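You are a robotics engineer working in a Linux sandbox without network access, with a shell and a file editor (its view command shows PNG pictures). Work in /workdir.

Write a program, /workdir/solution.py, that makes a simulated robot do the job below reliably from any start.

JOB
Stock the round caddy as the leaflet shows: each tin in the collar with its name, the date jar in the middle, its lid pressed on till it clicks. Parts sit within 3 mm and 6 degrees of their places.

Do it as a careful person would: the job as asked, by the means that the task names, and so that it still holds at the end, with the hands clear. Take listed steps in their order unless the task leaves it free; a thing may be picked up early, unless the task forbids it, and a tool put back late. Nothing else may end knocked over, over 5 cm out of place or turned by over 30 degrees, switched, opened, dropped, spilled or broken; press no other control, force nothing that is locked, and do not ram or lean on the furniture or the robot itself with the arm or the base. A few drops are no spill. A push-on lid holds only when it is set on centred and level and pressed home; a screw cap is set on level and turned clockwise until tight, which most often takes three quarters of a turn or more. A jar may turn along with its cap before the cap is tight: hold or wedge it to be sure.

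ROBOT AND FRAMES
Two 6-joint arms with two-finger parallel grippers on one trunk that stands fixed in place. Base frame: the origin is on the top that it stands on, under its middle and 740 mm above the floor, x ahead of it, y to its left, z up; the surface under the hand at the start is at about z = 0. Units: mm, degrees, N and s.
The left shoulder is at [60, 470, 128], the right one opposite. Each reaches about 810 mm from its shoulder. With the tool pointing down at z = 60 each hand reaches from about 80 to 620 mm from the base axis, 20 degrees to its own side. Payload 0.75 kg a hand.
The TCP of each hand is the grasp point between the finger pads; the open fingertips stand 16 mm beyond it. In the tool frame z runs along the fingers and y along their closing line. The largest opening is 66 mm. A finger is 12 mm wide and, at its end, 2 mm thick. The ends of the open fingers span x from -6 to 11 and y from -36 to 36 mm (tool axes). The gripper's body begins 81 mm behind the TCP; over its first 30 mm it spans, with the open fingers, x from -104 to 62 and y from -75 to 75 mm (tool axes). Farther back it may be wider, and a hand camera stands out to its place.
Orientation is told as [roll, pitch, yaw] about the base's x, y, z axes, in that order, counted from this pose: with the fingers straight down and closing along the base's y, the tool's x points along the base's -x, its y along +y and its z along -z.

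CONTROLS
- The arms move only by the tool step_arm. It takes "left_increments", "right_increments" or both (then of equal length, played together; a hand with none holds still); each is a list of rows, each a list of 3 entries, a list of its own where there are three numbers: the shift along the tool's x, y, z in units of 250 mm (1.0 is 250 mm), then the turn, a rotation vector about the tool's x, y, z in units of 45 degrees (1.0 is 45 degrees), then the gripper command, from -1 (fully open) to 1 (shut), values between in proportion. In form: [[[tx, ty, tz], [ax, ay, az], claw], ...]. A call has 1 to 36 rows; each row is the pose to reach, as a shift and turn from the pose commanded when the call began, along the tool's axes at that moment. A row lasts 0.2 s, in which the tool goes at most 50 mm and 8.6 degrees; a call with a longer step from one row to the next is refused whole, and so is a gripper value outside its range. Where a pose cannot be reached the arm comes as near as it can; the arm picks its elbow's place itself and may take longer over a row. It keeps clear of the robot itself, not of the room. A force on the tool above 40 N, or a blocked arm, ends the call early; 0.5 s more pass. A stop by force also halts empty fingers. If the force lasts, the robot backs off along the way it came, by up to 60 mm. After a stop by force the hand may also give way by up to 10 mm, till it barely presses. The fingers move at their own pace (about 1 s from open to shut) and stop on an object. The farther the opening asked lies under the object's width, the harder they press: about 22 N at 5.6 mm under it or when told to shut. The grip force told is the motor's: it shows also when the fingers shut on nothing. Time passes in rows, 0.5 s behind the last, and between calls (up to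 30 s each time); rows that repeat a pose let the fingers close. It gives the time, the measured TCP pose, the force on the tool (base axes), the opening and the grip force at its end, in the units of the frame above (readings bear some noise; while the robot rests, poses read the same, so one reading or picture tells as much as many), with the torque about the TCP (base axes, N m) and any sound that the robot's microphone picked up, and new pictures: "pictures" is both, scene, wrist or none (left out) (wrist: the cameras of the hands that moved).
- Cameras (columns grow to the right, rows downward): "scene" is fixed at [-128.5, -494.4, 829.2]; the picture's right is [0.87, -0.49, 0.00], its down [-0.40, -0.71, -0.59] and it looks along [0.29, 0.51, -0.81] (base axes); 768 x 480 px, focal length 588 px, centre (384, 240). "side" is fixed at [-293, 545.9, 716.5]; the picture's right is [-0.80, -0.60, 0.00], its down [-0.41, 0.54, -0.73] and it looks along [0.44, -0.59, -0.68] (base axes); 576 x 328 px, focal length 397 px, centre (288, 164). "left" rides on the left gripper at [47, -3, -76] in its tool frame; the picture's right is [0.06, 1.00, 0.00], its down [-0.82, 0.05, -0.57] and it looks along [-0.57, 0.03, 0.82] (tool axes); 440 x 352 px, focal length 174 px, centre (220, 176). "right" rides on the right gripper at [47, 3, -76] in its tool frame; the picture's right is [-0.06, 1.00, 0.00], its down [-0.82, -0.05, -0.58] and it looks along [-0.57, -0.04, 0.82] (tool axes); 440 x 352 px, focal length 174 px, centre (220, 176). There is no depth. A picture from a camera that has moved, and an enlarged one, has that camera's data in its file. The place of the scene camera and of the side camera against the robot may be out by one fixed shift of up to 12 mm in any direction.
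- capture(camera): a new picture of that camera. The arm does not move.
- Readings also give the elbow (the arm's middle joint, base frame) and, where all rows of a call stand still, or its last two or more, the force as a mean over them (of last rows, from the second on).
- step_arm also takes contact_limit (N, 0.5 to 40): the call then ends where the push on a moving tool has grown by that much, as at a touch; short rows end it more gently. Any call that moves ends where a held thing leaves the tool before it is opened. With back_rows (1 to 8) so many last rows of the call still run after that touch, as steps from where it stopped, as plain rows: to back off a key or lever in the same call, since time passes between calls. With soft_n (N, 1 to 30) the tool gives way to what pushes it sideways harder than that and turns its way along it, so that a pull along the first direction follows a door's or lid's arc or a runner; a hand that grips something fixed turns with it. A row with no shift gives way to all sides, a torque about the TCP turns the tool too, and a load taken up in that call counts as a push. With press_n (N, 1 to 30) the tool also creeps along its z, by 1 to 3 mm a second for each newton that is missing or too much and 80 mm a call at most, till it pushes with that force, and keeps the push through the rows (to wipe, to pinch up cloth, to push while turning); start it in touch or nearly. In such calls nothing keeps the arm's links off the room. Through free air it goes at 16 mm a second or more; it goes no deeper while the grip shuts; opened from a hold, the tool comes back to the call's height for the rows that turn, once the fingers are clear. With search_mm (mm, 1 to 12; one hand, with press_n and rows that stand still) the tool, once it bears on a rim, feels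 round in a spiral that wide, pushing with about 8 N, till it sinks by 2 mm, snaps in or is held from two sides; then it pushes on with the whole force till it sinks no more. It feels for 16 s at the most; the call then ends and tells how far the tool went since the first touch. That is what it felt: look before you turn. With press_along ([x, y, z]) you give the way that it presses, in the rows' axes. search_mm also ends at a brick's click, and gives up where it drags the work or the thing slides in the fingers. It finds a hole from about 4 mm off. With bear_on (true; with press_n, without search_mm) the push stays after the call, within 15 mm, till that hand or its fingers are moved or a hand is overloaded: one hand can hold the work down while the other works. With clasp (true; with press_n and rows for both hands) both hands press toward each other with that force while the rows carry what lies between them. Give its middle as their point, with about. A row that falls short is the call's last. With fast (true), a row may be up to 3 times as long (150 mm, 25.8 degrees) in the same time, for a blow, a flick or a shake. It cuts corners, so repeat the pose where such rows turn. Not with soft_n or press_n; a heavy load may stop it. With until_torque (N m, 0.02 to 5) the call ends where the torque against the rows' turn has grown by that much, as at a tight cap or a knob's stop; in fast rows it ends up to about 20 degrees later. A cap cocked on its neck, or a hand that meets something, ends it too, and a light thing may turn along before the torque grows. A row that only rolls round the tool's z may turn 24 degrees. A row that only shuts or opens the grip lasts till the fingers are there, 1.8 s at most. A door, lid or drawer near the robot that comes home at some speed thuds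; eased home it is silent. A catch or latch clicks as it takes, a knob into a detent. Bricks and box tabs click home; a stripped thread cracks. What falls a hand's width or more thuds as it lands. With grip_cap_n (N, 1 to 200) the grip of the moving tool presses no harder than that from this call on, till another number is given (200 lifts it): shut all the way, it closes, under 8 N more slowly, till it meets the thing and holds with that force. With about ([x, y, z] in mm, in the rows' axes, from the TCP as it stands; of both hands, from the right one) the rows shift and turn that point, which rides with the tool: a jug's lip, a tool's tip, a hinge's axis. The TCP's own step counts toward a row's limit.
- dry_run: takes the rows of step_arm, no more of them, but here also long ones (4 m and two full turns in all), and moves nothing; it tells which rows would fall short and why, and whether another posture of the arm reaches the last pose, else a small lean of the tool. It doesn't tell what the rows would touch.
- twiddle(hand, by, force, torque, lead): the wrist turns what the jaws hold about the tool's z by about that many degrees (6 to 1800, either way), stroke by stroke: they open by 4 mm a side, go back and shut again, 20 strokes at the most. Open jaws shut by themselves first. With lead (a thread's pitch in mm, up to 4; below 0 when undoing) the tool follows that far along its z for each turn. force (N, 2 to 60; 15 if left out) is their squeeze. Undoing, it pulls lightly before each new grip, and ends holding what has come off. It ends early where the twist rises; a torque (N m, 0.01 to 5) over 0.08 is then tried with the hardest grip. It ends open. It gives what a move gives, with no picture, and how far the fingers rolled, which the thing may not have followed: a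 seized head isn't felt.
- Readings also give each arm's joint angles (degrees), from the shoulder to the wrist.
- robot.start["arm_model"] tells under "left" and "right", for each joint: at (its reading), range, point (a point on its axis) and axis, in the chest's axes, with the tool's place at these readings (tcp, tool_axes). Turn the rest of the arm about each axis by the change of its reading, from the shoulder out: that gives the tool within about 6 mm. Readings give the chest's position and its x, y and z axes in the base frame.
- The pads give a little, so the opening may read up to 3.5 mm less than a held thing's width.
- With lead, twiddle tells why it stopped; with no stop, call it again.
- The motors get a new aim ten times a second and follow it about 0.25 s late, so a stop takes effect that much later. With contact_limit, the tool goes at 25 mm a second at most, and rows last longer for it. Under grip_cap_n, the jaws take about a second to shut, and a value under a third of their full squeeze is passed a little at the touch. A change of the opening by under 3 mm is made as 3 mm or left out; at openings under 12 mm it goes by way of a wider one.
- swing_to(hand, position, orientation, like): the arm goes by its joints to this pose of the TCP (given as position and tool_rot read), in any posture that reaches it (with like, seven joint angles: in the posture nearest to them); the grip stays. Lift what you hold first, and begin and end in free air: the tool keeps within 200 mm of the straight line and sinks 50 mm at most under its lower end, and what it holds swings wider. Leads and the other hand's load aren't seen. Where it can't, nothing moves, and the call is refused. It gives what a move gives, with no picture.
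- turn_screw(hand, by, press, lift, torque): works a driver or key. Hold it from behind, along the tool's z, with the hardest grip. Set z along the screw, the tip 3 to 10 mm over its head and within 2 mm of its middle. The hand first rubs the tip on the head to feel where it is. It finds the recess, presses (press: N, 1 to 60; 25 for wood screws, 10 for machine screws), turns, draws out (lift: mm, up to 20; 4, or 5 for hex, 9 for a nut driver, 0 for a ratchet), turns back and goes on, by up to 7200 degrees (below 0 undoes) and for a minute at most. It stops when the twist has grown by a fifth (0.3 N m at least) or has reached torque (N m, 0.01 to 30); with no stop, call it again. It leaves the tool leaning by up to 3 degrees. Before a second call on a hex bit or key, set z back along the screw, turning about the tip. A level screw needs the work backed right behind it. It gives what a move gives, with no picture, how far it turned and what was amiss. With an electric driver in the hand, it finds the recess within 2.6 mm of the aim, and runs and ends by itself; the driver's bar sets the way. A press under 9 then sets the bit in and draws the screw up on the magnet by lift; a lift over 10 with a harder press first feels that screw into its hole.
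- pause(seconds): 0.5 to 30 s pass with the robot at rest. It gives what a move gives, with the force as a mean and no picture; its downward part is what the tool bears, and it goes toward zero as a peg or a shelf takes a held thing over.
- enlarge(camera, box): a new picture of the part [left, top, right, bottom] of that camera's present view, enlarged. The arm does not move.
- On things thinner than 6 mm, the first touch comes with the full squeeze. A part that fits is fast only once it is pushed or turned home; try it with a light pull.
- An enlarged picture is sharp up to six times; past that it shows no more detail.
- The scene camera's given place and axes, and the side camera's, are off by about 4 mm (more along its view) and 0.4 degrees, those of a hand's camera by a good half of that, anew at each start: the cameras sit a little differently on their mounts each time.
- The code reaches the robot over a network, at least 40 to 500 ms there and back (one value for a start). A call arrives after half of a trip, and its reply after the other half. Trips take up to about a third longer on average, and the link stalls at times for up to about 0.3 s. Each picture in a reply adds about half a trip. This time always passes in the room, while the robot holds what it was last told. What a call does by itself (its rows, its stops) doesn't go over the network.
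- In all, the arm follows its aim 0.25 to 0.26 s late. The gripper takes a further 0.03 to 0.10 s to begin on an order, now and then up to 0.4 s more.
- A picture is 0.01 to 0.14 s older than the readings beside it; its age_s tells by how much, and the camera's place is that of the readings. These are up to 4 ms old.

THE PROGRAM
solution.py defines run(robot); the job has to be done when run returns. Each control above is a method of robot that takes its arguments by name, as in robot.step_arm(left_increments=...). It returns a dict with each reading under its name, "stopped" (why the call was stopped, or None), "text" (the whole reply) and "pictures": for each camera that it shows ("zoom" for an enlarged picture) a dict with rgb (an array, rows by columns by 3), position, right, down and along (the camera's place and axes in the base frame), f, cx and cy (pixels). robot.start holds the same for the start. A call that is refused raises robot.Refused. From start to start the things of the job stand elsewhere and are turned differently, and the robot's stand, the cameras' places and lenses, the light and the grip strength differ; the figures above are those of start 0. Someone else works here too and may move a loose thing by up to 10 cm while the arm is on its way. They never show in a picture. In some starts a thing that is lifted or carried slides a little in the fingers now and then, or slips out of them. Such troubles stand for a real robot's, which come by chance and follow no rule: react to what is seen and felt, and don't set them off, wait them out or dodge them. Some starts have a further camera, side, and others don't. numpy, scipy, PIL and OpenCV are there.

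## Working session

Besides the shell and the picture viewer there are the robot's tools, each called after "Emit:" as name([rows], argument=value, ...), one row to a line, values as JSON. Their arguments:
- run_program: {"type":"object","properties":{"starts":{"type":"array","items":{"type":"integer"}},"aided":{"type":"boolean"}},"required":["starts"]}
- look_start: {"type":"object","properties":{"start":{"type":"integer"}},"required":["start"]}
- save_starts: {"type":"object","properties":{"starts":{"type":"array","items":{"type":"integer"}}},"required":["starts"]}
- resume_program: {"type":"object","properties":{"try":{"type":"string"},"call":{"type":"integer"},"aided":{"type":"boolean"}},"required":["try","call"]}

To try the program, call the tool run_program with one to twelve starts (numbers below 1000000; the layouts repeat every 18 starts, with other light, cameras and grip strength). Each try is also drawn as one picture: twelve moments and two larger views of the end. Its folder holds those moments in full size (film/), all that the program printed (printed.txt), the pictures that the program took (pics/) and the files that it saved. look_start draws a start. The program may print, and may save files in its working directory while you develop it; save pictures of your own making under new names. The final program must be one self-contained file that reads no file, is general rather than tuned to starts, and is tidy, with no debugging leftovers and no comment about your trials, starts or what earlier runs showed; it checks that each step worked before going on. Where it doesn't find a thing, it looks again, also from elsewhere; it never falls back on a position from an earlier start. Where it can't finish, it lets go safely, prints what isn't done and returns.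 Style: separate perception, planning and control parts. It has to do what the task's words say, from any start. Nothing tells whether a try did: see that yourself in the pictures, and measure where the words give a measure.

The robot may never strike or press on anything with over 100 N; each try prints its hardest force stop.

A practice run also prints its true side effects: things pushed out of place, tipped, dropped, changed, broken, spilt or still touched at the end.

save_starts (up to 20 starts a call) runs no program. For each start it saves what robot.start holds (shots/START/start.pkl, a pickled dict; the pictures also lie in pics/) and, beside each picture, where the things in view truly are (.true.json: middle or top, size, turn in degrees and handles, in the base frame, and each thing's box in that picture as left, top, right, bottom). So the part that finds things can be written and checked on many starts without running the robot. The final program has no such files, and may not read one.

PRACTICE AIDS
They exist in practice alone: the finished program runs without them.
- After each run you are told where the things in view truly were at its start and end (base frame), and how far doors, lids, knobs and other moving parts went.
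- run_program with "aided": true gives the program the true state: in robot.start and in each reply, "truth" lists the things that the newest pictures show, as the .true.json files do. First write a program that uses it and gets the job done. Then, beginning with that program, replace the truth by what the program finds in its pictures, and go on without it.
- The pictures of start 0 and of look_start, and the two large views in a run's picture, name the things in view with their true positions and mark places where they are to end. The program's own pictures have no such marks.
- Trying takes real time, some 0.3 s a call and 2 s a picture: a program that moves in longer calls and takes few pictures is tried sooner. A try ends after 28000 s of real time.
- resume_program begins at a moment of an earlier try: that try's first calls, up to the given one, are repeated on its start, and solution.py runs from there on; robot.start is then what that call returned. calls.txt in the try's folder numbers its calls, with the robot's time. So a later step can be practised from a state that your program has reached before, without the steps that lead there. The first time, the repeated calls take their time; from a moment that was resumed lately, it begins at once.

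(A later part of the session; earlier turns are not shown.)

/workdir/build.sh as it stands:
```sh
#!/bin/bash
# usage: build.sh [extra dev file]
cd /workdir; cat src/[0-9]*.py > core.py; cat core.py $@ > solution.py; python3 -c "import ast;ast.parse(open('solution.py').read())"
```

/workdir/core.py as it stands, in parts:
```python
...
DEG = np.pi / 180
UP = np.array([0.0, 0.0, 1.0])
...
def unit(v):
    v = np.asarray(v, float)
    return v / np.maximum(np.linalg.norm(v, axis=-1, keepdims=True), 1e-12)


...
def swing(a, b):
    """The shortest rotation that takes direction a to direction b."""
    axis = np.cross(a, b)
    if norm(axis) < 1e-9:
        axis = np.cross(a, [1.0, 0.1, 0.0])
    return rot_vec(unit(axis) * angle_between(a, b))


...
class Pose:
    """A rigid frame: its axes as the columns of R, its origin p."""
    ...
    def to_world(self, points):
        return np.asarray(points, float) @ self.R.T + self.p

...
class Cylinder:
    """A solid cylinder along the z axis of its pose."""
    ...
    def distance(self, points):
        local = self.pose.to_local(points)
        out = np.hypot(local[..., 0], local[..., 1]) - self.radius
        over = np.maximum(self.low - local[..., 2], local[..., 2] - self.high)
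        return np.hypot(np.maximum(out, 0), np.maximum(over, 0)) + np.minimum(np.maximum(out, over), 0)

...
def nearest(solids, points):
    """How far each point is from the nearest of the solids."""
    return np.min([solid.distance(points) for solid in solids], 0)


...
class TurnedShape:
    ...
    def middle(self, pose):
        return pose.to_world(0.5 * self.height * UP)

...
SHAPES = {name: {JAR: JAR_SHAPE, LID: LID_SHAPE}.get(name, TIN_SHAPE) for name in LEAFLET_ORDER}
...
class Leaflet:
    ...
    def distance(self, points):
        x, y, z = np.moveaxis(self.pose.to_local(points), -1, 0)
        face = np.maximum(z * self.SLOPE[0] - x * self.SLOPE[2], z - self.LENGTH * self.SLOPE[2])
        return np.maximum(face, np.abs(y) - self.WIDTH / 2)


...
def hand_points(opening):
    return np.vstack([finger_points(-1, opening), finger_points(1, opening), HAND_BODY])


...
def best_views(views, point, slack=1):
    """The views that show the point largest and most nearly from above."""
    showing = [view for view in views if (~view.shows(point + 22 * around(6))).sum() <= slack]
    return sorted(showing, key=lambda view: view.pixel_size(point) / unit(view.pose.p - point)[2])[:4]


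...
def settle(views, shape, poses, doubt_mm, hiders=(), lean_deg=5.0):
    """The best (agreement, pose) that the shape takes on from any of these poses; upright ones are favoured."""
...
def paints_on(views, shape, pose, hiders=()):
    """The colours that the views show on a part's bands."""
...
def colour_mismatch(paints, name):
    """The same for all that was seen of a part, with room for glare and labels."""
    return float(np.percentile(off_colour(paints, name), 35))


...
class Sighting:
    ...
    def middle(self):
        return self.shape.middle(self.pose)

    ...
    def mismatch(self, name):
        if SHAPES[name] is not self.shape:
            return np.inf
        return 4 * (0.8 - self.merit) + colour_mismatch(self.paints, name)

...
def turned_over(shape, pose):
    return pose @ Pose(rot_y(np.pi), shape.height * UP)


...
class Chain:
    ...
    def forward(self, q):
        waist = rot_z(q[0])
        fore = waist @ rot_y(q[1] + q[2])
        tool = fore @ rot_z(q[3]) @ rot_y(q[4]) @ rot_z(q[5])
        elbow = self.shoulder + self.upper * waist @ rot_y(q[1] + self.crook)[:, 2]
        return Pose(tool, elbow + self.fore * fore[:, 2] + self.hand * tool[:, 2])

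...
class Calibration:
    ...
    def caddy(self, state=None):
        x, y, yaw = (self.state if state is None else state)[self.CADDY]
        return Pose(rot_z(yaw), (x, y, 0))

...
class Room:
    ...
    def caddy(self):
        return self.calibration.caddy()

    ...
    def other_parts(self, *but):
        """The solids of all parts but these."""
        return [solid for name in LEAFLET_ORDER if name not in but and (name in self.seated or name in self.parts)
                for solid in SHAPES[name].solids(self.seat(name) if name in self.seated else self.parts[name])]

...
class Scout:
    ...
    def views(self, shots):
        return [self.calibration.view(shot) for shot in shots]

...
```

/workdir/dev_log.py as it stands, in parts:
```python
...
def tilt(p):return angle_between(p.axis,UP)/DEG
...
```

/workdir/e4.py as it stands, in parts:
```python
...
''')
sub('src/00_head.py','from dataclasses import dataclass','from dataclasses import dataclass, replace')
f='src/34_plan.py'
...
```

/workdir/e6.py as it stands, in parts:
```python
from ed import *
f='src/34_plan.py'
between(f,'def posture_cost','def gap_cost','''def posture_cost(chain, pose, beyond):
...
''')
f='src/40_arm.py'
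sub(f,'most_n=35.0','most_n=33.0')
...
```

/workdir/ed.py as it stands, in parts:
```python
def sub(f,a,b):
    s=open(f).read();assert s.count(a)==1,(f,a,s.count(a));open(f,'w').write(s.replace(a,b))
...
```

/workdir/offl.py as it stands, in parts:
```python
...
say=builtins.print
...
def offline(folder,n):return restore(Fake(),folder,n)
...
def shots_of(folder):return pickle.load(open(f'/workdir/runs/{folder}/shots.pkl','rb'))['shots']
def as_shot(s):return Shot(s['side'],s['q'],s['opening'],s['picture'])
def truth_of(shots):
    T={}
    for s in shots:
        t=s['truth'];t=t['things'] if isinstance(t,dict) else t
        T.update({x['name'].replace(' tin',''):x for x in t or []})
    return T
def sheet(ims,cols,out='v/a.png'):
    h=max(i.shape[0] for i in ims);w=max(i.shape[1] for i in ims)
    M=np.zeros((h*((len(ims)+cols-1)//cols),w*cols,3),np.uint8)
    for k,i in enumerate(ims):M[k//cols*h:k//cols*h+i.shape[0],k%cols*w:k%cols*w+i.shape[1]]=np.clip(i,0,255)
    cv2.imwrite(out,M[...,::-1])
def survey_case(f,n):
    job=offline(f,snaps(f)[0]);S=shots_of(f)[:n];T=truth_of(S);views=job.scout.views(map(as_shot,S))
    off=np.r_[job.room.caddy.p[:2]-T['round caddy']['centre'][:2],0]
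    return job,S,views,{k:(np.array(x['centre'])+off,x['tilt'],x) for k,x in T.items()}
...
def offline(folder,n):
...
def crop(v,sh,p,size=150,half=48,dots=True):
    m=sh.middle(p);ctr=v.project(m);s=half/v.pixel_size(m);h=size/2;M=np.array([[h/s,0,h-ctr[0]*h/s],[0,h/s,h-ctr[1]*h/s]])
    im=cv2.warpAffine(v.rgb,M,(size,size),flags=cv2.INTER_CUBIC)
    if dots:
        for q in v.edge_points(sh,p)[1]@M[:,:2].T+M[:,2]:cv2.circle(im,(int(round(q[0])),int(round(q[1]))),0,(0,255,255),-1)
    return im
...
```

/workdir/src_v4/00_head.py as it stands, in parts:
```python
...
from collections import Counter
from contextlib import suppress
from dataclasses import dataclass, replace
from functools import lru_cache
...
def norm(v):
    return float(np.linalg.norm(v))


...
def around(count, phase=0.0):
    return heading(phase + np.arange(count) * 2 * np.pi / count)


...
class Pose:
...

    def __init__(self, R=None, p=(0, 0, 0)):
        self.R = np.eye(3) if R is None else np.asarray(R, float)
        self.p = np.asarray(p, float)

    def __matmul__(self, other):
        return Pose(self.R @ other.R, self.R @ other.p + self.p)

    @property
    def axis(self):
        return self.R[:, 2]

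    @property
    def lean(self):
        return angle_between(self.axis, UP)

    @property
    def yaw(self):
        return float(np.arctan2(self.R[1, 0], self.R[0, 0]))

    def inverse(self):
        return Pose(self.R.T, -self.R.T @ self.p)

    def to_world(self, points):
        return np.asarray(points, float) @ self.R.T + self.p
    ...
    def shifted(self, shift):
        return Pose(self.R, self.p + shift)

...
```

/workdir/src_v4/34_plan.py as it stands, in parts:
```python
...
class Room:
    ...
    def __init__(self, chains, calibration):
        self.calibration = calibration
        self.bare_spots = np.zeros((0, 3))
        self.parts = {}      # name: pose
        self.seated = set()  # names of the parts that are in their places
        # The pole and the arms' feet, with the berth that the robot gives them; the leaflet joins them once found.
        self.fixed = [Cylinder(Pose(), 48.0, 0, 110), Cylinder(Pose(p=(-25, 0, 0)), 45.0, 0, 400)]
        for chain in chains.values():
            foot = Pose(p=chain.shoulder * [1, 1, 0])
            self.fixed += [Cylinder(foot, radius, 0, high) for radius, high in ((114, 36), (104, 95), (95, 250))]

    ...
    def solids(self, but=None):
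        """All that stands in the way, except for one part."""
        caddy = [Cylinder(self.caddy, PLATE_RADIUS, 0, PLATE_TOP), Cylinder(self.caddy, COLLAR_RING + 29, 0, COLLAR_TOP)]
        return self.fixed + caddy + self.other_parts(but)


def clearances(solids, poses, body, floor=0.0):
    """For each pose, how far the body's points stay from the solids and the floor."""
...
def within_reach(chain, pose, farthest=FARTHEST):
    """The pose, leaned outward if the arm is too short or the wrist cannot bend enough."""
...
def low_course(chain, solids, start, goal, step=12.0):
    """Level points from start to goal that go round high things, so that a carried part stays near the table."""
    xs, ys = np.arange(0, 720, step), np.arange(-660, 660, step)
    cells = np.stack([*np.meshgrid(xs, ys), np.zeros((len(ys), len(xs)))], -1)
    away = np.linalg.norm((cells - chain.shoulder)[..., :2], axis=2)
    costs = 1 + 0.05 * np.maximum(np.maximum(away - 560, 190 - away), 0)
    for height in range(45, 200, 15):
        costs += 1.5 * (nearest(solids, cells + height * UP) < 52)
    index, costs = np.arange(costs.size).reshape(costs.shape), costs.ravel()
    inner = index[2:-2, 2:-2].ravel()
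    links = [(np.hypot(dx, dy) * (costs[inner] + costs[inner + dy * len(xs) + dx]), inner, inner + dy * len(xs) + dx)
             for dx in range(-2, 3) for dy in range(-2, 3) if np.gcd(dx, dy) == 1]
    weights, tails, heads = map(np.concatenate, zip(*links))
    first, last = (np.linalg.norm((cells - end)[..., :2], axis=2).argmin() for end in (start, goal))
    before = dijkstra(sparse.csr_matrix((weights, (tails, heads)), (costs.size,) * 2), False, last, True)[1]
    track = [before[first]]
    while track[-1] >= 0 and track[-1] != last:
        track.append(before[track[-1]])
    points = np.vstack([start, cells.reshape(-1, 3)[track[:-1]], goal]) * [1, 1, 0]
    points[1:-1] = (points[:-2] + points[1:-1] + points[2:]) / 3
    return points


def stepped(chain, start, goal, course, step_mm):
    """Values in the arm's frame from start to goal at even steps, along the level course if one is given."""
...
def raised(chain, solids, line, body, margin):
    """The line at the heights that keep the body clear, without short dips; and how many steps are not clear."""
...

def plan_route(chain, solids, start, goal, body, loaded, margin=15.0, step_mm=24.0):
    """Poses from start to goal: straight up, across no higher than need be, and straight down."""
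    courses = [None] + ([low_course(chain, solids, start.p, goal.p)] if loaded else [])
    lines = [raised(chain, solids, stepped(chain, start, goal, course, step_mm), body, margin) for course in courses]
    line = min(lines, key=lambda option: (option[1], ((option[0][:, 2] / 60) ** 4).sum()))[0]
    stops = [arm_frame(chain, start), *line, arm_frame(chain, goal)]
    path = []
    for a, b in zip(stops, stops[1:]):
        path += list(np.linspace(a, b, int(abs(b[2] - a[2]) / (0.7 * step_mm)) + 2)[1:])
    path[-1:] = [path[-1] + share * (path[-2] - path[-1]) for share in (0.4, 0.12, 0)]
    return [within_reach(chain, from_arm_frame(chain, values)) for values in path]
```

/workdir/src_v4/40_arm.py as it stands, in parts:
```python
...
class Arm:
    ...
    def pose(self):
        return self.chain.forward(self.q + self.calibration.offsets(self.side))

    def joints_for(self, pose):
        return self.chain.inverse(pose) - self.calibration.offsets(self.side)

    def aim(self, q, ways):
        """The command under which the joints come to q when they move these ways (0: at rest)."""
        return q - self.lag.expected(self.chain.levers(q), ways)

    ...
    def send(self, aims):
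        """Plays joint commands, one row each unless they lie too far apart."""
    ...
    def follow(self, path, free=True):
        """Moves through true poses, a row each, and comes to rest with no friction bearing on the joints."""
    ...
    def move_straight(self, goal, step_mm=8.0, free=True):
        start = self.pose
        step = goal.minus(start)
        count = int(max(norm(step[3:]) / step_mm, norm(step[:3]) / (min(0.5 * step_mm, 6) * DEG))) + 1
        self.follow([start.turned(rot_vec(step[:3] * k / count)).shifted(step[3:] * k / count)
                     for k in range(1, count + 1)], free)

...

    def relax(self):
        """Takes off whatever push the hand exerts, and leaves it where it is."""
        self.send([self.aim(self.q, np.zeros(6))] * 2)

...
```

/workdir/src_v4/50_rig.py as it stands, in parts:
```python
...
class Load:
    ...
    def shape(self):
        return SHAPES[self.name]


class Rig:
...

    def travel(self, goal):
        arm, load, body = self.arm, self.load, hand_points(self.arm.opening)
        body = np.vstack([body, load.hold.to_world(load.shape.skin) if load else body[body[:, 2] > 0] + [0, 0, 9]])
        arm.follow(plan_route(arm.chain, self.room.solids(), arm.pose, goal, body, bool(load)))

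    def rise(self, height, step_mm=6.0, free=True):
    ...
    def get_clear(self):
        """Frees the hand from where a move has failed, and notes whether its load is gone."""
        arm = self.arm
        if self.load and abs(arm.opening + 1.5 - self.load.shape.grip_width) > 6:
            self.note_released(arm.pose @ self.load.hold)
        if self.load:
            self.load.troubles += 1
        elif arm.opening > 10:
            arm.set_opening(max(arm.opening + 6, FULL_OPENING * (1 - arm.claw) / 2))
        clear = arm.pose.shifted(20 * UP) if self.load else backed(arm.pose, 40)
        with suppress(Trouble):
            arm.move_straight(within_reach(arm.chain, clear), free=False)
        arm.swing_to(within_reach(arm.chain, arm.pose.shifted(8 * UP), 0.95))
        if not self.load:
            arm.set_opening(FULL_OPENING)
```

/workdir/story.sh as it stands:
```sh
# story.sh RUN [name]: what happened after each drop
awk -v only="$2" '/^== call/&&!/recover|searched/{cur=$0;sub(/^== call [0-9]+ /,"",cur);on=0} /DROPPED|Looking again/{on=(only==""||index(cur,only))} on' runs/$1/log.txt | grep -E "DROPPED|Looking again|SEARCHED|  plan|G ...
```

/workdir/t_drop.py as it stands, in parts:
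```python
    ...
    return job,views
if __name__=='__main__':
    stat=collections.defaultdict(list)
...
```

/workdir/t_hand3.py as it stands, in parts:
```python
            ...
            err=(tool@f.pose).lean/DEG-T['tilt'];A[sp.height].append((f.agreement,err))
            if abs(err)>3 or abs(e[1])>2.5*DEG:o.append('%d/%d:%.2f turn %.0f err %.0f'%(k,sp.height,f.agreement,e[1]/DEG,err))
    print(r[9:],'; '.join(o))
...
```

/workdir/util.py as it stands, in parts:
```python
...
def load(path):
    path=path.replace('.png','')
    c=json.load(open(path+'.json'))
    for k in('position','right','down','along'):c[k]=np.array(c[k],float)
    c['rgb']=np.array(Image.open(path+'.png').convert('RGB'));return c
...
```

View /workdir/v/a.png

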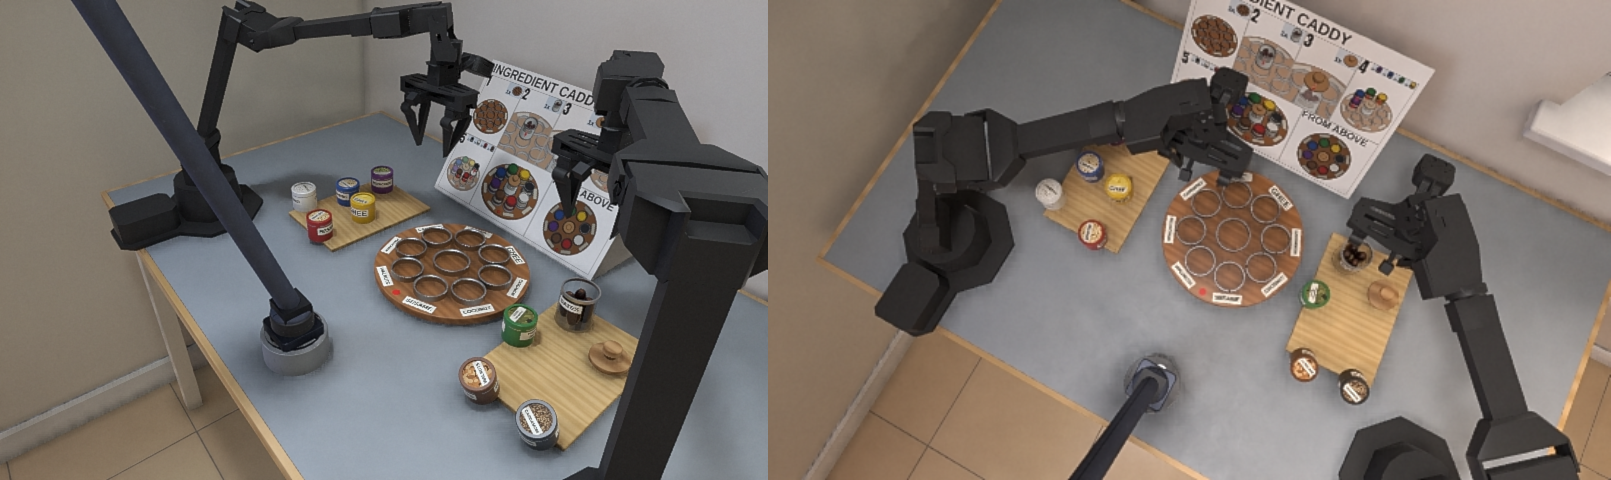

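```bash
cd /workdir; cat > t_pole.py <<'E'
exec(open('/workdir/offl.py').read())
import json
def plane(f,pa,pb):
    j=json.load(open(f));R=np.array([j['right'],j['down'],j['along']]).T
    d=[R@[(p[0]-j['cx'])/j['f'],(p[1]-j['cy'])/j['f'],1] for p in(pa,pb)];n=unit(np.cross(*d));return n,n@j['position']
k=328/480
P=[plane('runs/028_start71/pics/000_scene.json',(288,298),(100,0)),plane('runs/028_start71/pics/000_side.json',((1157-768)*k,385*k),((1091-768)*k,480*k))]
pts=[]
for z in (100,200,300,400,500):
    A=np.array([P[0][0][:2],P[1][0][:2]]);b=np.array([p[1]-p[0][2]*z for p in P]);pts.append(np.r_[np.linalg.solve(A,b),z]);say(pts[-1])
ax=unit(pts[-1]-pts[0]);pole=Cylinder(Pose(swing(UP,ax),pts[0]),0,-100,900)
job=offline('027_start18',204);T=pickle.load(open('runs/027_start18/shots.pkl','rb'))['trace']
ch=job.rig.chains['right'];say(ch.hand,ch.upper,ch.fore)
last=None
for i,t in enumerate(T):
    if t['side']!='right':continue
    p=ch.forward(t['q'])
    if p.p[0]<70 and p.p[1]>-200:
        H=hand_points(66);d=pole.distance(p.to_world(H));d0=nearest(job.room.fixed,p.to_world(H))
        say(i,p.p,p.axis,'%.0f'%d.min(),H[d.argmin()],'model %.0f'%d0.min(),H[d0.argmin()],'wrist %.0f'%pole.distance(p.p-ch.hand*p.axis),(t['q']/DEG).round())
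E
python3 t_pole.py | head -40
```

```text
[ -0.1 -15.  100. ]
[-33.2 -13.4 200. ]
[-66.2 -11.9 300. ]
[-99.2 -10.4 400. ]
[-132.3   -8.9  500. ]
199.71001477141803 305.8461377882677 300.0226158142082
182 [  39.8 -110.4   50.6] [ 0.   0.3 -1. ] 47 [-35. -75. -70.] model 20 [-35. -75. -70.] wrist 171 [ 94.   2. 126.  -3.  37. -90.]
183 [  40.7 -109.3   42.2] [ 0.   0.3 -1. ] 46 [-35. -75. -70.] model 19 [-35. -75. -70.] wrist 169 [ 94.   3. 126.  -3.  35. -91.]
184 [  39.4 -108.4   34.9] [ 0.   0.3 -1. ] 46 [-35. -75. -70.] model 17 [-35. -75. -70.] wrist 169 [ 94.   4. 127.  -3.  33. -91.]
185 [  40.  -108.3   35.1] [ 0.   0.3 -1. ] 45 [-35. -75. -70.] model 17 [-35. -75. -70.] wrist 169 [ 94.   4. 127.  -3.  33. -90.]
186 [  39.8 -108.1   35.3] [ 0.   0.3 -1. ] 45 [-35. -75. -70.] model 17 [-35. -75. -70.] wrist 169 [ 94.   4. 127.  -3.  33. -91.]
187 [  42.  -108.4   77.4] [ 0.   0.3 -1. ] 49 [-35. -75. -70.] model 19 [-35. -75. -70.] wrist 176 [ 94.  -1. 124.  -3.  42. -90.]
188 [  41.5 -107.1   78.8] [ 0.   0.3 -1. ] 49 [-35. -75. -70.] model 18 [-35. -75. -70.] wrist 176 [ 94.  -1. 123.  -3.  42. -90.]
189 [ -47.3 -114.3   84.3] [ 0.8  0.2 -0.6] 73 [-4. 35. 16.] model 33 [ 7. 35. 16.] wrist 218 [130.  21. 106. -48.  83. 152.]
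190 [ -47.4 -114.3   84.3] [ 0.8  0.2 -0.6] 73 [-4. 35. 16.] model 33 [ 7. 35. 16.] wrist 218 [130.  21. 106. -48.  83. 152.]
191 [-14.8 -95.9  59.5] [ 0.8  0.2 -0.6] 46 [-4. 35. 16.] model 9 [-35.  75. -70.] wrist 188 [125.  24. 108. -52.  78. 153.]
192 [-14.9 -95.8  59.6] [ 0.8  0.2 -0.6] 46 [-4. 35. 16.] model 9 [-35.  75. -70.] wrist 188 [125.  24. 108. -52.  78. 153.]
193 [ -33.2 -100.    75.9] [ 0.8  0.2 -0.6] 55 [-4. 35. 16.] model 16 [ 9. 38.  8.] wrist 200 [127.  23. 105. -50.  82. 152.]
```

```bash
cd /workdir; python3 - <<'E'
from ed import *
f='src/34_plan.py'
sub(f,'[Cylinder(Pose(), 48.0, 0, 110), Cylinder(Pose(p=(-25, 0, 0)), 45.0, 0, 400)]','[Cylinder(Pose(), 55.0, 0, 115), Cylinder(Pose(p=(-25, 0, 0)), 55.0, 0, 400)]')
sub(f,'''    costs = 1 + 0.05 * np.maximum(np.maximum(away - 560, 190 - away), 0)
''','''    costs = 1 + 0.05 * np.max([0 * away, away - 560, 190 - away, 170 - np.linalg.norm(cells, axis=2)], 0)
''')
sub(f,'''"""Level points from start to goal that go round high things, so that a carried part stays near the table."""''','''"""Level points from start to goal that keep off the pole and go round high things rather than over them."""''')
sub(f,'''    courses = [None] + ([low_course(chain, solids, start.p, goal.p)] if loaded else [])
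    lines = [raised(chain, solids, stepped(chain, start, goal, course, step_mm), body, margin) for course in courses]
''','''    def line_along(course):
        return raised(chain, solids, stepped(chain, start, goal, course, step_mm), body, margin)

    lines = [line_along(None)]
    if loaded or lines[0][1]:
        lines.append(line_along(low_course(chain, solids, start.p, goal.p)))
''')
sub(f,'''def plan_route(''','''def roomiest_step(chain, solids, pose, body, length=42.0):
    """The pose one step from this one, level or upward, that leaves the body the most room."""
    ways = np.vstack([around(12), unit(around(8) + UP), UP])
    poses = [within_reach(chain, pose.shifted(length * way)) for way in ways]
    return poses[clearances(solids, poses, body, -np.inf).argmax()]


def plan_route(''')
f='src/40_arm.py'
sub(f,'''    def relax(self):''','''    def jump_to(self, pose):
        """Goes to a near pose with no rows between, as the robot ends a call at any row close to its own body."""
        self.send([self.aim(self.joints_for(pose), np.zeros(6))] * 3)

    def relax(self):''')
f='src/50_rig.py'
sub(f,'''    def travel(self, goal):
        arm, load, body = self.arm, self.load, hand_points(self.arm.opening)
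        body = np.vstack([body, load.hold.to_world(load.shape.skin) if load else body[body[:, 2] > 0] + [0, 0, 9]])
        arm.follow(plan_route(arm.chain, self.room.solids(), arm.pose, goal, body, bool(load)))
''','''    @property
    def body(self):
        """Points on the working hand and its load; empty fingertips get some more room."""
        hand, load = hand_points(self.arm.opening), self.load
        return np.vstack([hand, load.hold.to_world(load.shape.skin) if load else hand[hand[:, 2] > 0] + [0, 0, 9]])

    def travel(self, goal):
        self.arm.follow(plan_route(self.arm.chain, self.room.solids(), self.arm.pose, goal, self.body, bool(self.load)))
''')
sub(f,'''        with suppress(Trouble):
            arm.move_straight(within_reach(arm.chain, clear), free=False)
''','''        try:
            arm.move_straight(within_reach(arm.chain, clear), free=False)
        except Trouble:
            arm.jump_to(roomiest_step(arm.chain, self.room.solids(), arm.pose, self.body))
''')
sub('src/00_head.py','from contextlib import suppress\n','')
E
grep -n suppress src/*; for s in 21 24 26; do echo "### $s"; bash story.sh 027_start$s "" 150 | grep -v "SEAT\|lowered" | head -70; done
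```

```text
### 21
DROPPED pistachio tilt [411.9 183.4 109.1]
!! dev drop.
SEARCHED pistachio shot 49 true [449. 123.8 25. ] 90 found (array([0.6, 2. , 1.7]), 88)
 plan pistachio left 26.1 tilt 100 (array([ 98.5, 109.9, 25. ]), array([ 0.5, -0.9, 0. ])) from [440.2 146.8 25.7] 88
 confirmed pistachio [439.4 146.7 24.7] 88 0.62 1.8
 confirmed pistachio [439.4 146.3 23.7] 88 0.60 1.8
 plan pistachio left 17.4 tilt -40 (array([120., 100., 0.]), array([0., 0., 1.])) from [ 98.5 109.9 25. ] 90
 confirmed pistachio [101.1 113.7 22.9] 91 0.71 2.1
 confirmed pistachio [102.3 112.8 22.5] 89 0.73 2.4
 plan pistachio left 1.0 tilt 10 final from [120. 100. 0.] 0
 confirmed pistachio [120.3 99.4 -0.1] 0 0.72 1.1
 confirmed pistachio [120.2 99.4 0.1] 0 0.72 1.1
!! the cashew is not where it was.
SEARCHED cashew shot 67 true [312.4 234.9 33. ] 0 found (array([ 1.4, 0. , -0.3]), 0)
 plan cashew left 6.1 tilt 0 (array([120., -60., 0.]), array([0., 0., 1.])) from [313.7 234.9 9.7] 0
 confirmed cashew [313.3 234.6 8.9] 0 0.76 0.9
 confirmed cashew [313.3 234.4 9.8] 0 0.76 0.9
 plan cashew right 1.1 tilt 10 final from [120. -60. 0.] 0
 confirmed cashew [121.1 -59.5 0.2] 0 0.72 0.9
 confirmed cashew [120.8 -59.4 0.4] 0 0.73 1.0
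DROPPED coconut tilt [165.8 306.1 207.5]
!! dev drop.
SEARCHED coconut shot 107 true [139.9 327.4 25. ] 90 found (array([ 1. , -1.2, 1.2]), 91)
 plan coconut left 24.5 tilt -100 (array([173., 170., 25.]), array([-1., 0., 0.])) from [162.7 318.6 26.5] 91
!! the coconut is not where it was.
SEARCHED coconut shot 113 true [139.9 327.4 25. ] 90 found (array([ 66.1, -188.8, 2.8]), 57)
 plan coconut left 9.4 tilt 20 (array([110., 90., 0.]), array([0., 0., 1.])) from [188.9 147.6 15.4] 57
!! the coconut is not where it was.
SEARCHED coconut shot 133 true [139.9 327.4 25. ] 90 found None
!! the coconut is nowhere to be seen.
SEARCHED coconut shot 152 true [139.9 327.4 25. ] 90 found (array([ 0.7, -0.2, -3.5]), 170)
 plan coconut left 29.8 tilt -120 (array([173., 170., 25.]), array([-1., 0., 0.])) from [137.8 324.4 44.2] 170
!! the coconut is not where it was.
SEARCHED coconut shot 158 true [139.9 327.4 25. ] 90 found (array([207.5, 45. , 7.3]), 92)
 plan coconut left 16.3 tilt -40 (array([120., 100., 0.]), array([0., 0., 1.])) from [347.6 395.5 32.9] 92
!! the coconut is not where it was.
SEARCHED coconut shot 178 true [139.9 327.4 25. ] 90 found None
!! the coconut is nowhere to be seen.
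SEARCHED coconut shot 197 true [139.9 327.4 25. ] 90 found (array([ 0.7, -0.8, 3. ]), 89)
 plan coconut left 24.4 tilt -100 (array([173., 170., 25.]), array([-1., 0., 0.])) from [162.4 319.1 27.8] 89
 confirmed coconut [118.4 334.8 27.2] 90 0.48 1.9
 plan coconut left 16.4 tilt -40 (array([140., 270., 0.]), array([0., 0., 1.])) from [118.4 334.8 27.2] 90
!! the coconut is not where it was.
GAVE UP coconut trying again does not help
DROPPED walnut tilt late [122.9 -63.8 83.4]
!! dev drop.
SEARCHED walnut shot 214 true [125.5 -33.3 23. ] 0 found (array([-0.2, 0.9, -2.8]), 0)
 plan walnut left 1.6 tilt 0 final from [125.3 -32.4 -2.8] 0
 confirmed walnut [125.2 -33.2 -1.9] 0 0.69 1.3
 confirmed walnut [125.1 -33.3 -0.4] 0 0.64 1.9
### 24
!! the right arm (stopped in row 6 (right hand): the held thing left the tool; the commanded pose is now the measured one).
SEARCHED date jar shot 35 true [ 453. -284.6 39. ] 14 found (array([-0.7, -0.6, 0.9]), 14)
 plan date jar right 0.1 tilt 0 final from [ 444.2 -285.2 7.9] 14
 confirmed date jar [ 445.2 -286.3 8.1] 14 0.50 2.3
 confirmed date jar [ 444.9 -285.9 8.2] 14 0.61 1.6
DROPPED pistachio tilt [301. 163.7 126.1]
!! dev drop.
SEARCHED pistachio shot 55 true [315.5 168.6 31. ] 70 found (array([-2.3, -0.3, -0.1]), 70)
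 plan pistachio left 14.7 tilt -40 (array([110., 220., 0.]), array([0., 0., 1.])) from [326.6 151.3 23.1] 70
 confirmed pistachio [327.2 150.4 23. ] 71 0.70 1.3
 confirmed pistachio [328. 150.9 20.9] 69 0.74 1.3
 plan pistachio left 0.1 tilt 0 final from [110. 220. 0.] 0
 confirmed pistachio [110.2 218.3 -2.9] 0 0.75 0.9
 confirmed pistachio [109.8 219. -1. ] 0 0.74 1.0
!! the left arm (stopped in row 6 (left hand): the held thing left the tool; the commanded pose is now the measured one).
SEARCHED pistachio shot 66 true [141.5 189.6 23. ] 0 found (array([-2.4, -1.4, -0.9]), 0)
 plan pistachio left 0.1 tilt 0 final from [139.1 188.2 -0.9] 0
 confirmed pistachio [139.5 187.8 -2.6] 0 0.75 0.8
 confirmed pistachio [139.7 187.7 -1.3] 0 0.75 0.8
DROPPED sesame tilt [223.8 167.1 132.3]
!! dev drop.
SEARCHED sesame shot 115 true [315.6 162.8 30. ] 74 found (array([-1.4, -1. , -0.1]), 76)
 plan sesame left 11.9 tilt 30 (array([100., 80., 0.]), array([0., 0., 1.])) from [305.8 141.1 24.3] 76
 confirmed sesame [304.9 140.4 22.3] 74 0.72 1.8
 confirmed sesame [305.1 142.2 23.4] 73 0.70 2.2
 plan sesame left 0.4 tilt 0 final from [100. 80. 0.] 0
 confirmed sesame [99.4 75. -1.5] 0 0.76 1.1
 confirmed sesame [99.2 75. -1.3] 0 0.76 1.3
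DROPPED walnut tilt [204.8 -53.7 167.4]
!! dev drop.
SEARCHED walnut shot 133 true [ 83.5 -81.9 23. ] 180 found (array([-0.6, -0.7, -1.7]), 179)
 plan walnut right 36.3 tilt 130 (array([111.5, 60.1, 25. ]), array([-0.5, 0.9, -0. ])) from [ 82.4 -82.7 44.3] 179
 confirmed walnut [ 79.7 -81.2 43.4] 177 0.67 3.0
!! the walnut is not where it was.
SEARCHED walnut shot 140 true [ 83.5 -81.9 23. ] 180 found (array([ 0.3, -1.2, 5.9]), 0)
 plan walnut right 1.4 tilt 0 final from [ 83.8 -83.1 5.9] 0
 confirmed walnut [ 83.8 -81.9 -0.5] 0 0.49 2.0
!! the walnut is not where it was.
SEARCHED walnut shot 161 true [ 83.5 -81.9 23. ] 180 found (array([-0.3, -5.7, -3.3]), 0)
 plan walnut right 1.4 tilt 0 final from [ 83.2 -87.6 -3.3] 0
 confirmed walnut [ 84.1 -79.7 -3.7] 0 0.50 2.1
!! the walnut is not where it was.
SEARCHED walnut shot 168 true [ 83.5 -81.9 23. ] 180 found (array([142.7, -18. , 17.1]), 115)
 plan walnut right 27.8 tilt -90 (array([ 88.5, -60.1, 25. ]), array([ 0.5, -0.9, 0. ])) from [236.2 -81.6 49.7] 115
!! the walnut is not where it was.
SEARCHED walnut shot 174 true [ 83.5 -81.9 23. ] 180 found (array([-1. , -1.3, -2.1]), 179)
 plan walnut right 36.5 tilt 130 (array([111.5, 60.1, 25. ]), array([-0.5, 0.9, -0. ])) from [ 82.8 -83.1 43.9] 179
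 confirmed walnut [ 81.6 -82.1 44.3] 179 0.68 3.3
!! the walnut is not where it was.
SEARCHED walnut shot 195 true [ 83.5 -81.9 23. ] 180 found (array([-0.1, -3.4, -1.5]), 0)
 plan walnut right 1.4 tilt 0 final from [ 83.4 -85.4 -1.5] 0
 confirmed walnut [ 83.7 -81.3 -2.1] 0 0.52 1.8
!! the walnut is not where it was.
SEARCHED walnut shot 202 true [ 83.5 -81.9 23. ] 180 found (array([-0.3, 0.3, -1.9]), 0)
 plan walnut right 1.4 tilt 0 final from [ 83.2 -81.6 -1.9] 0
 confirmed walnut [ 83.6 -81.8 -1.1] 0 0.50 2.2
!! the walnut is not where it was.
GAVE UP walnut trying again does not help
### 26
DROPPED pistachio tilt [269.9 165.4 117.1]
!! dev drop.
SEARCHED pistachio shot 48 true [350.7 235. 35. ] 90 found (array([ 1.8, 0.8, -0.6]), 92)
 plan pistachio left 29.7 tilt -110 (array([153., 140., 25.]), array([-1., 0., 0.])) from [363.2 215.4 35. ] 92
 confirmed pistachio [361.6 213.9 36.6] 90 0.61 1.8
 confirmed pistachio [361.7 214.2 36.2] 90 0.56 2.1
 plan pistachio left 16.1 tilt -40 (array([100., 210., 0.]), array([0., 0., 1.])) from [153. 140. 25.] 90
!! the pistachio is not where it was.
SEARCHED pistachio shot 57 true [131.7 142. 25. ] 90 found (array([-0.5, 1.1, -0.6]), 90)
 plan pistachio left 16.2 tilt -40 (array([100., 210., 0.]), array([0., 0., 1.])) from [154.1 143.4 24.4] 90
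 confirmed pistachio [155.5 141.6 24.1] 90 0.71 1.3
 confirmed pistachio [154.4 142. 24.4] 89 0.71 1.7
 plan pistachio left 0.1 tilt 0 final from [100. 210. 0.] 0
 confirmed pistachio [101.4 209.8 -0.6] 0 0.73 1.0
 confirmed pistachio [101.1 209.8 0. ] 0 0.73 1.0
DROPPED ghee tilt [392.4 177.1 112.4]
!! dev drop.
SEARCHED ghee shot 89 true [461.1 173.6 25. ] 90 found (array([-0.1, -0.5, 0.1]), 88)
 plan ghee left 26.7 tilt 100 (array([88.5, 99.9, 25. ]), array([ 0.5, -0.9, 0. ])) from [438.9 179.3 24.3] 88
 confirmed ghee [438.9 179.7 25.1] 89 0.63 1.4
 confirmed ghee [438.9 178.8 25.8] 91 0.65 1.4
 plan ghee right 19.5 tilt -40 (array([110., -70., 0.]), array([0., 0., 1.])) from [88.5 99.9 25. ] 90
 confirmed ghee [ 88. 102.5 25.9] 91 0.72 1.6
!! the ghee is not where it was.
SEARCHED ghee shot 117 true [103.1 78.6 25. ] 90 found (array([-0.6, -0.5, 0.4]), 90)
 plan ghee right 20.6 tilt -50 (array([110., -70., 0.]), array([0., 0., 1.])) from [90.5 97.7 25.6] 90
 confirmed ghee [ 88.8 101.2 25.3] 92 0.69 1.5
!! the ghee is not where it was.
SEARCHED ghee shot 138 true [103.1 78.6 25. ] 90 found (array([-0.3, -1.2, 2.8]), 87)
 plan ghee left 20.4 tilt 50 (array([110., -70., 0.]), array([0., 0., 1.])) from [114.7 57.7 26.5] 87
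 confirmed ghee [90.2 97.3 26. ] 91 0.63 1.6
 plan ghee right 20.6 tilt -50 (array([110., -70., 0.]), array([0., 0., 1.])) from [90.2 97.3 26. ] 91
 confirmed ghee [ 88.8 101.6 25.8] 92 0.69 1.5
!! the ghee is not where it was.
SEARCHED ghee shot 146 true [103.1 78.6 25. ] 90 found (array([ 0.4, -0.8, -0.6]), 88)
 plan ghee right 19.1 tilt -40 (array([110., -70., 0.]), array([0., 0., 1.])) from [92.3 97.9 23.5] 88
 confirmed ghee [ 87.5 102. 25.4] 91 0.71 1.6
 confirmed ghee [ 88.6 101.2 26.7] 92 0.72 1.6
 plan ghee right 1.1 tilt 10 final from [110. -70. 0.] 0
 confirmed ghee [111.3 -69.3 1.5] 0 0.66 2.4
 confirmed ghee [111.3 -68.7 0.6] 0 0.67 1.6
!! the right arm (stopped in row 7 (right hand): the held thing left the tool; the commanded pose is now the measured one).
SEARCHED ghee shot 157 true [148.1 -91.4 23. ] 0 found (array([-0.1, -0.1, 2.1]), 0)
 plan ghee right 1.1 tilt 10 final from [148. -91.5 2.1] 0
 confirmed ghee [147.8 -90.8 2.2] 0 0.69 2.4
 confirmed ghee [147.6 -90.1 1.2] 0 0.68 1.5
DROPPED cardamom tilt [ 325. -133.8 120.3]
!! dev drop.
SEARCHED cardamom shot 171 true [ 296.8 -171.8 30. ] 160 found (array([-0.4, 0.4, -2.3]), 17)
 plan cardamom right 0.2 tilt 0 final from [ 296.3 -178. 5.7] 17
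!! the cardamom is not where it was.
SEARCHED cardamom shot 177 true [ 296.8 -171.8 30. ] 160 found (array([-0.2, -0.1, -3. ]), 20)
 plan cardamom right 0.2 tilt 0 final from [ 297.1 -179.7 5.4] 20
!! the cardamom is not where it was.
SEARCHED cardamom shot 197 true [ 296.8 -171.8 30. ] 160 found (array([-0.9, -0.2, -0.8]), 160)
 plan cardamom right 27.1 tilt 110 (array([ 458.5, -310.1, 25. ]), array([ 0.5, -0.9, 0. ])) from [ 296.2 -164.3 50.9] 160
 confirmed cardamom [ 293.8 -162.8 49.2] 161 0.65 3.4
!! the cardamom is not where it was.
SEARCHED cardamom shot 204 true [ 296.8 -171.8 30. ] 160 found (array([-0.5, 1.1, 0.2]), 23)
 plan cardamom right 0.2 tilt 0 final from [ 296.6 -179.6 9. ] 23
 confirmed cardamom [ 297.8 -181.1 6.4] 22 0.48 2.1
!! the cardamom is not where it was.
SEARCHED cardamom shot 211 true [ 296.8 -171.8 30. ] 160 found (array([-0.2, -0.3, -3.7]), 21)
 plan cardamom right 0.2 tilt 0 final from [ 297.1 -180.3 4.8] 21
 confirmed cardamom [ 297.8 -180.5 4.8] 21 0.48 2.0
!! the cardamom is not where it was.
SEARCHED cardamom shot 232 true [ 296.8 -171.8 30. ] 160 found (array([ 1.8, 0.2, -1.2]), 20)
 plan cardamom right 0.2 tilt 0 final from [ 303.1 -178.2 7.2] 20
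!! the cardamom is not where it was.
SEARCHED cardamom shot 238 true [ 296.8 -171.8 30. ] 160 found (array([-0.2, -0. , -0.7]), 17)
```

```bash
cd /workdir; ./build.sh; cat > t_conf.py <<'E'
exec(open('/workdir/offl.py').read())
import re
def cases():
    for f in sorted(glob.glob('runs/027_*')):
        L=open(f+'/log.txt').read().split('\n');shot=None;f=f[5:]
        for i,l in enumerate(L):
            m=re.match(r'\s+shot (\d+)',l)
            if m:shot=int(m.group(1))
            m=re.match(r'Looking again: the (.*) is not where it was',l)
            if m and m.group(1)!='caddy':
                n=next((re.match(r'== call (\d+)',x) for x in L[i+1:i+4] if x.startswith('== call')),None)
                if n:yield f,int(n.group(1)),shot,m.group(1)
if __name__=='__main__':
  ims=[];SH={}
  for k,(f,n,shot,name) in enumerate(cases()):
    job=offline(f,n);S=SH.setdefault(f,None) or shots_of(f);SH[f]=S
    if name not in job.room.parts:continue
    sh=SHAPES[name];pose=job.room.parts[name];v=job.scout.views([as_shot(S[shot])]);T=truth_of(S[:shot+1]);x=T[name]
    off=np.r_[job.room.caddy.p[:2]-T['round caddy']['centre'][:2],0];err=norm(sh.middle(pose)-x['centre']-off)
    hid=job.room.other_parts(name);out=[]
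    for p in (pose,turned_over(sh,pose)):
        a,q=settle(v,sh,[p],9,hid,3.0);s=Sighting(sh,q,a,paints_on(v,sh,q,hid));out.append((a,q,s.mismatch(name),colour_mismatch(s.paints,name),len(s.paints)))
    say(k,f,shot,name,'err %.0f'%err,'true tilt',x['tilt'],'noted %.0f'%tilt(pose),' | '.join('%.2f mis %.1f col %.1f n%d d%.0f'%(a,m,c,nn,norm(sh.middle(q)-x['centre']-off)) for a,q,m,c,nn in out),'views',len(best_views(v,sh.middle(pose))))
    im=crop(v[0],sh,max(out,key=lambda o:o[0])[1],size=220,half=55);cv2.putText(im,str(k),(2,14),0,.5,(255,0,0),1);ims.append(im)
  sheet(ims,8)
E
python3 t_conf.py
```

```text
0 027_start19 124 coconut err 3 true tilt 90 noted 89 0.44 mis 2.3 col 0.7 n25 d3 | 0.57 mis 19.3 col 18.2 n1 d1 views 1
1 027_start19 131 coconut err 2 true tilt 90 noted 87 0.44 mis 2.3 col 0.7 n25 d3 | 0.60 mis 19.2 col 18.2 n1 d1 views 1
2 027_start21 62 cashew err 95 true tilt 0 noted 0 0.17 mis 12.3 col 9.8 n25 d96 | 0.25 mis 14.9 col 12.3 n1 d93 views 1
3 027_start21 108 coconut err 2 true tilt 90 noted 91 0.47 mis 3.1 col 1.6 n22 d2 | 0.43 mis 3.2 col 1.6 n22 d2 views 1
4 027_start21 114 coconut err 200 true tilt 90 noted 57 0.15 mis 3.9 col 1.1 n33 d203 | 0.17 mis 4.0 col 1.1 n11 d204 views 1
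5 027_start21 153 coconut err 4 true tilt 90 noted 170 0.26 mis 6.8 col 4.3 n24 d9 | 0.20 mis 6.6 col 4.2 n23 d8 views 1
6 027_start21 159 coconut err 212 true tilt 90 noted 92 0.11 mis 5.0 col 2.0 n25 d204 | 0.11 mis 21.2 col 18.2 n1 d205 views 1
7 027_start21 199 coconut err 2 true tilt 90 noted 90 0.52 mis 5.7 col 4.4 n25 d9 | 0.66 mis 19.0 col 18.2 n1 d2 views 1
8 027_start24 135 walnut err 4 true tilt 180 noted 177 0.63 mis 16.6 col 15.5 n1 d2 | 0.49 mis 2.7 col 1.5 n25 d3 views 1
9 027_start24 142 walnut err 1 true tilt 180 noted 0 0.44 mis 3.3 col 1.9 n25 d2 | 0.67 mis 16.4 col 15.5 n1 d2 views 1
10 027_start24 163 walnut err 4 true tilt 180 noted 0 0.44 mis 3.1 col 1.7 n25 d4 | 0.67 mis 16.4 col 15.5 n1 d2 views 1
11 027_start24 169 walnut err 145 true tilt 180 noted 115 0.25 mis 4.6 col 2.3 n23 d149 | 0.13 mis 5.0 col 2.2 n23 d146 views 1
12 027_start24 176 walnut err 3 true tilt 180 noted 179 0.63 mis 16.6 col 15.5 n1 d3 | 0.49 mis 2.4 col 1.1 n25 d5 views 1
13 027_start24 197 walnut err 2 true tilt 180 noted 0 0.45 mis 3.2 col 1.8 n25 d3 | 0.67 mis 16.4 col 15.5 n1 d2 views 1
14 027_start24 204 walnut err 1 true tilt 180 noted 0 0.46 mis 3.2 col 1.8 n25 d3 | 0.67 mis 16.4 col 15.5 n1 d1 views 1
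15 027_start26 52 pistachio err 3 true tilt 90 noted 90 0.71 mis 1.1 col 0.6 n25 d0 | 0.72 mis 13.4 col 12.9 n1 d0 views 1
16 027_start26 94 ghee err 5 true tilt 90 noted 91 0.68 mis 2.0 col 1.4 n25 d4 | 0.70 mis 11.7 col 11.1 n1 d4 views 1
17 027_start26 119 ghee err 4 true tilt 90 noted 92 0.68 mis 2.0 col 1.4 n25 d3 | 0.69 mis 11.7 col 11.1 n1 d4 views 1
18 027_start26 141 ghee err 4 true tilt 90 noted 92 0.68 mis 2.1 col 1.5 n25 d3 | 0.69 mis 11.7 col 11.1 n1 d4 views 1
19 027_start26 172 cardamom err 2 true tilt 160 noted 17 0.41 mis 2.2 col 0.7 n25 d4 | 0.61 mis 14.5 col 13.4 n1 d3 views 1
20 027_start26 178 cardamom err 3 true tilt 160 noted 20 0.47 mis 2.1 col 0.7 n25 d3 | 0.63 mis 14.4 col 13.4 n1 d3 views 1
21 027_start26 199 cardamom err 4 true tilt 160 noted 161 0.65 mis 4.6 col 3.6 n16 d3 | 0.43 mis 2.4 col 0.9 n40 d3 views 1
22 027_start26 206 cardamom err 2 true tilt 160 noted 22 0.43 mis 2.9 col 1.4 n25 d3 | 0.59 mis 14.6 col 13.4 n1 d3 views 1
23 027_start26 213 cardamom err 4 true tilt 160 noted 21 0.43 mis 2.8 col 1.3 n25 d3 | 0.59 mis 14.6 col 13.4 n1 d3 views 1
24 027_start26 233 cardamom err 2 true tilt 160 noted 20 0.41 mis 2.7 col 1.1 n25 d3 | 0.50 mis 15.0 col 13.4 n1 d3 views 1
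25 027_start26 239 cardamom err 1 true tilt 160 noted 17 0.41 mis 2.1 col 0.5 n25 d3 | 0.56 mis 14.7 col 13.4 n1 d5 views 1
```

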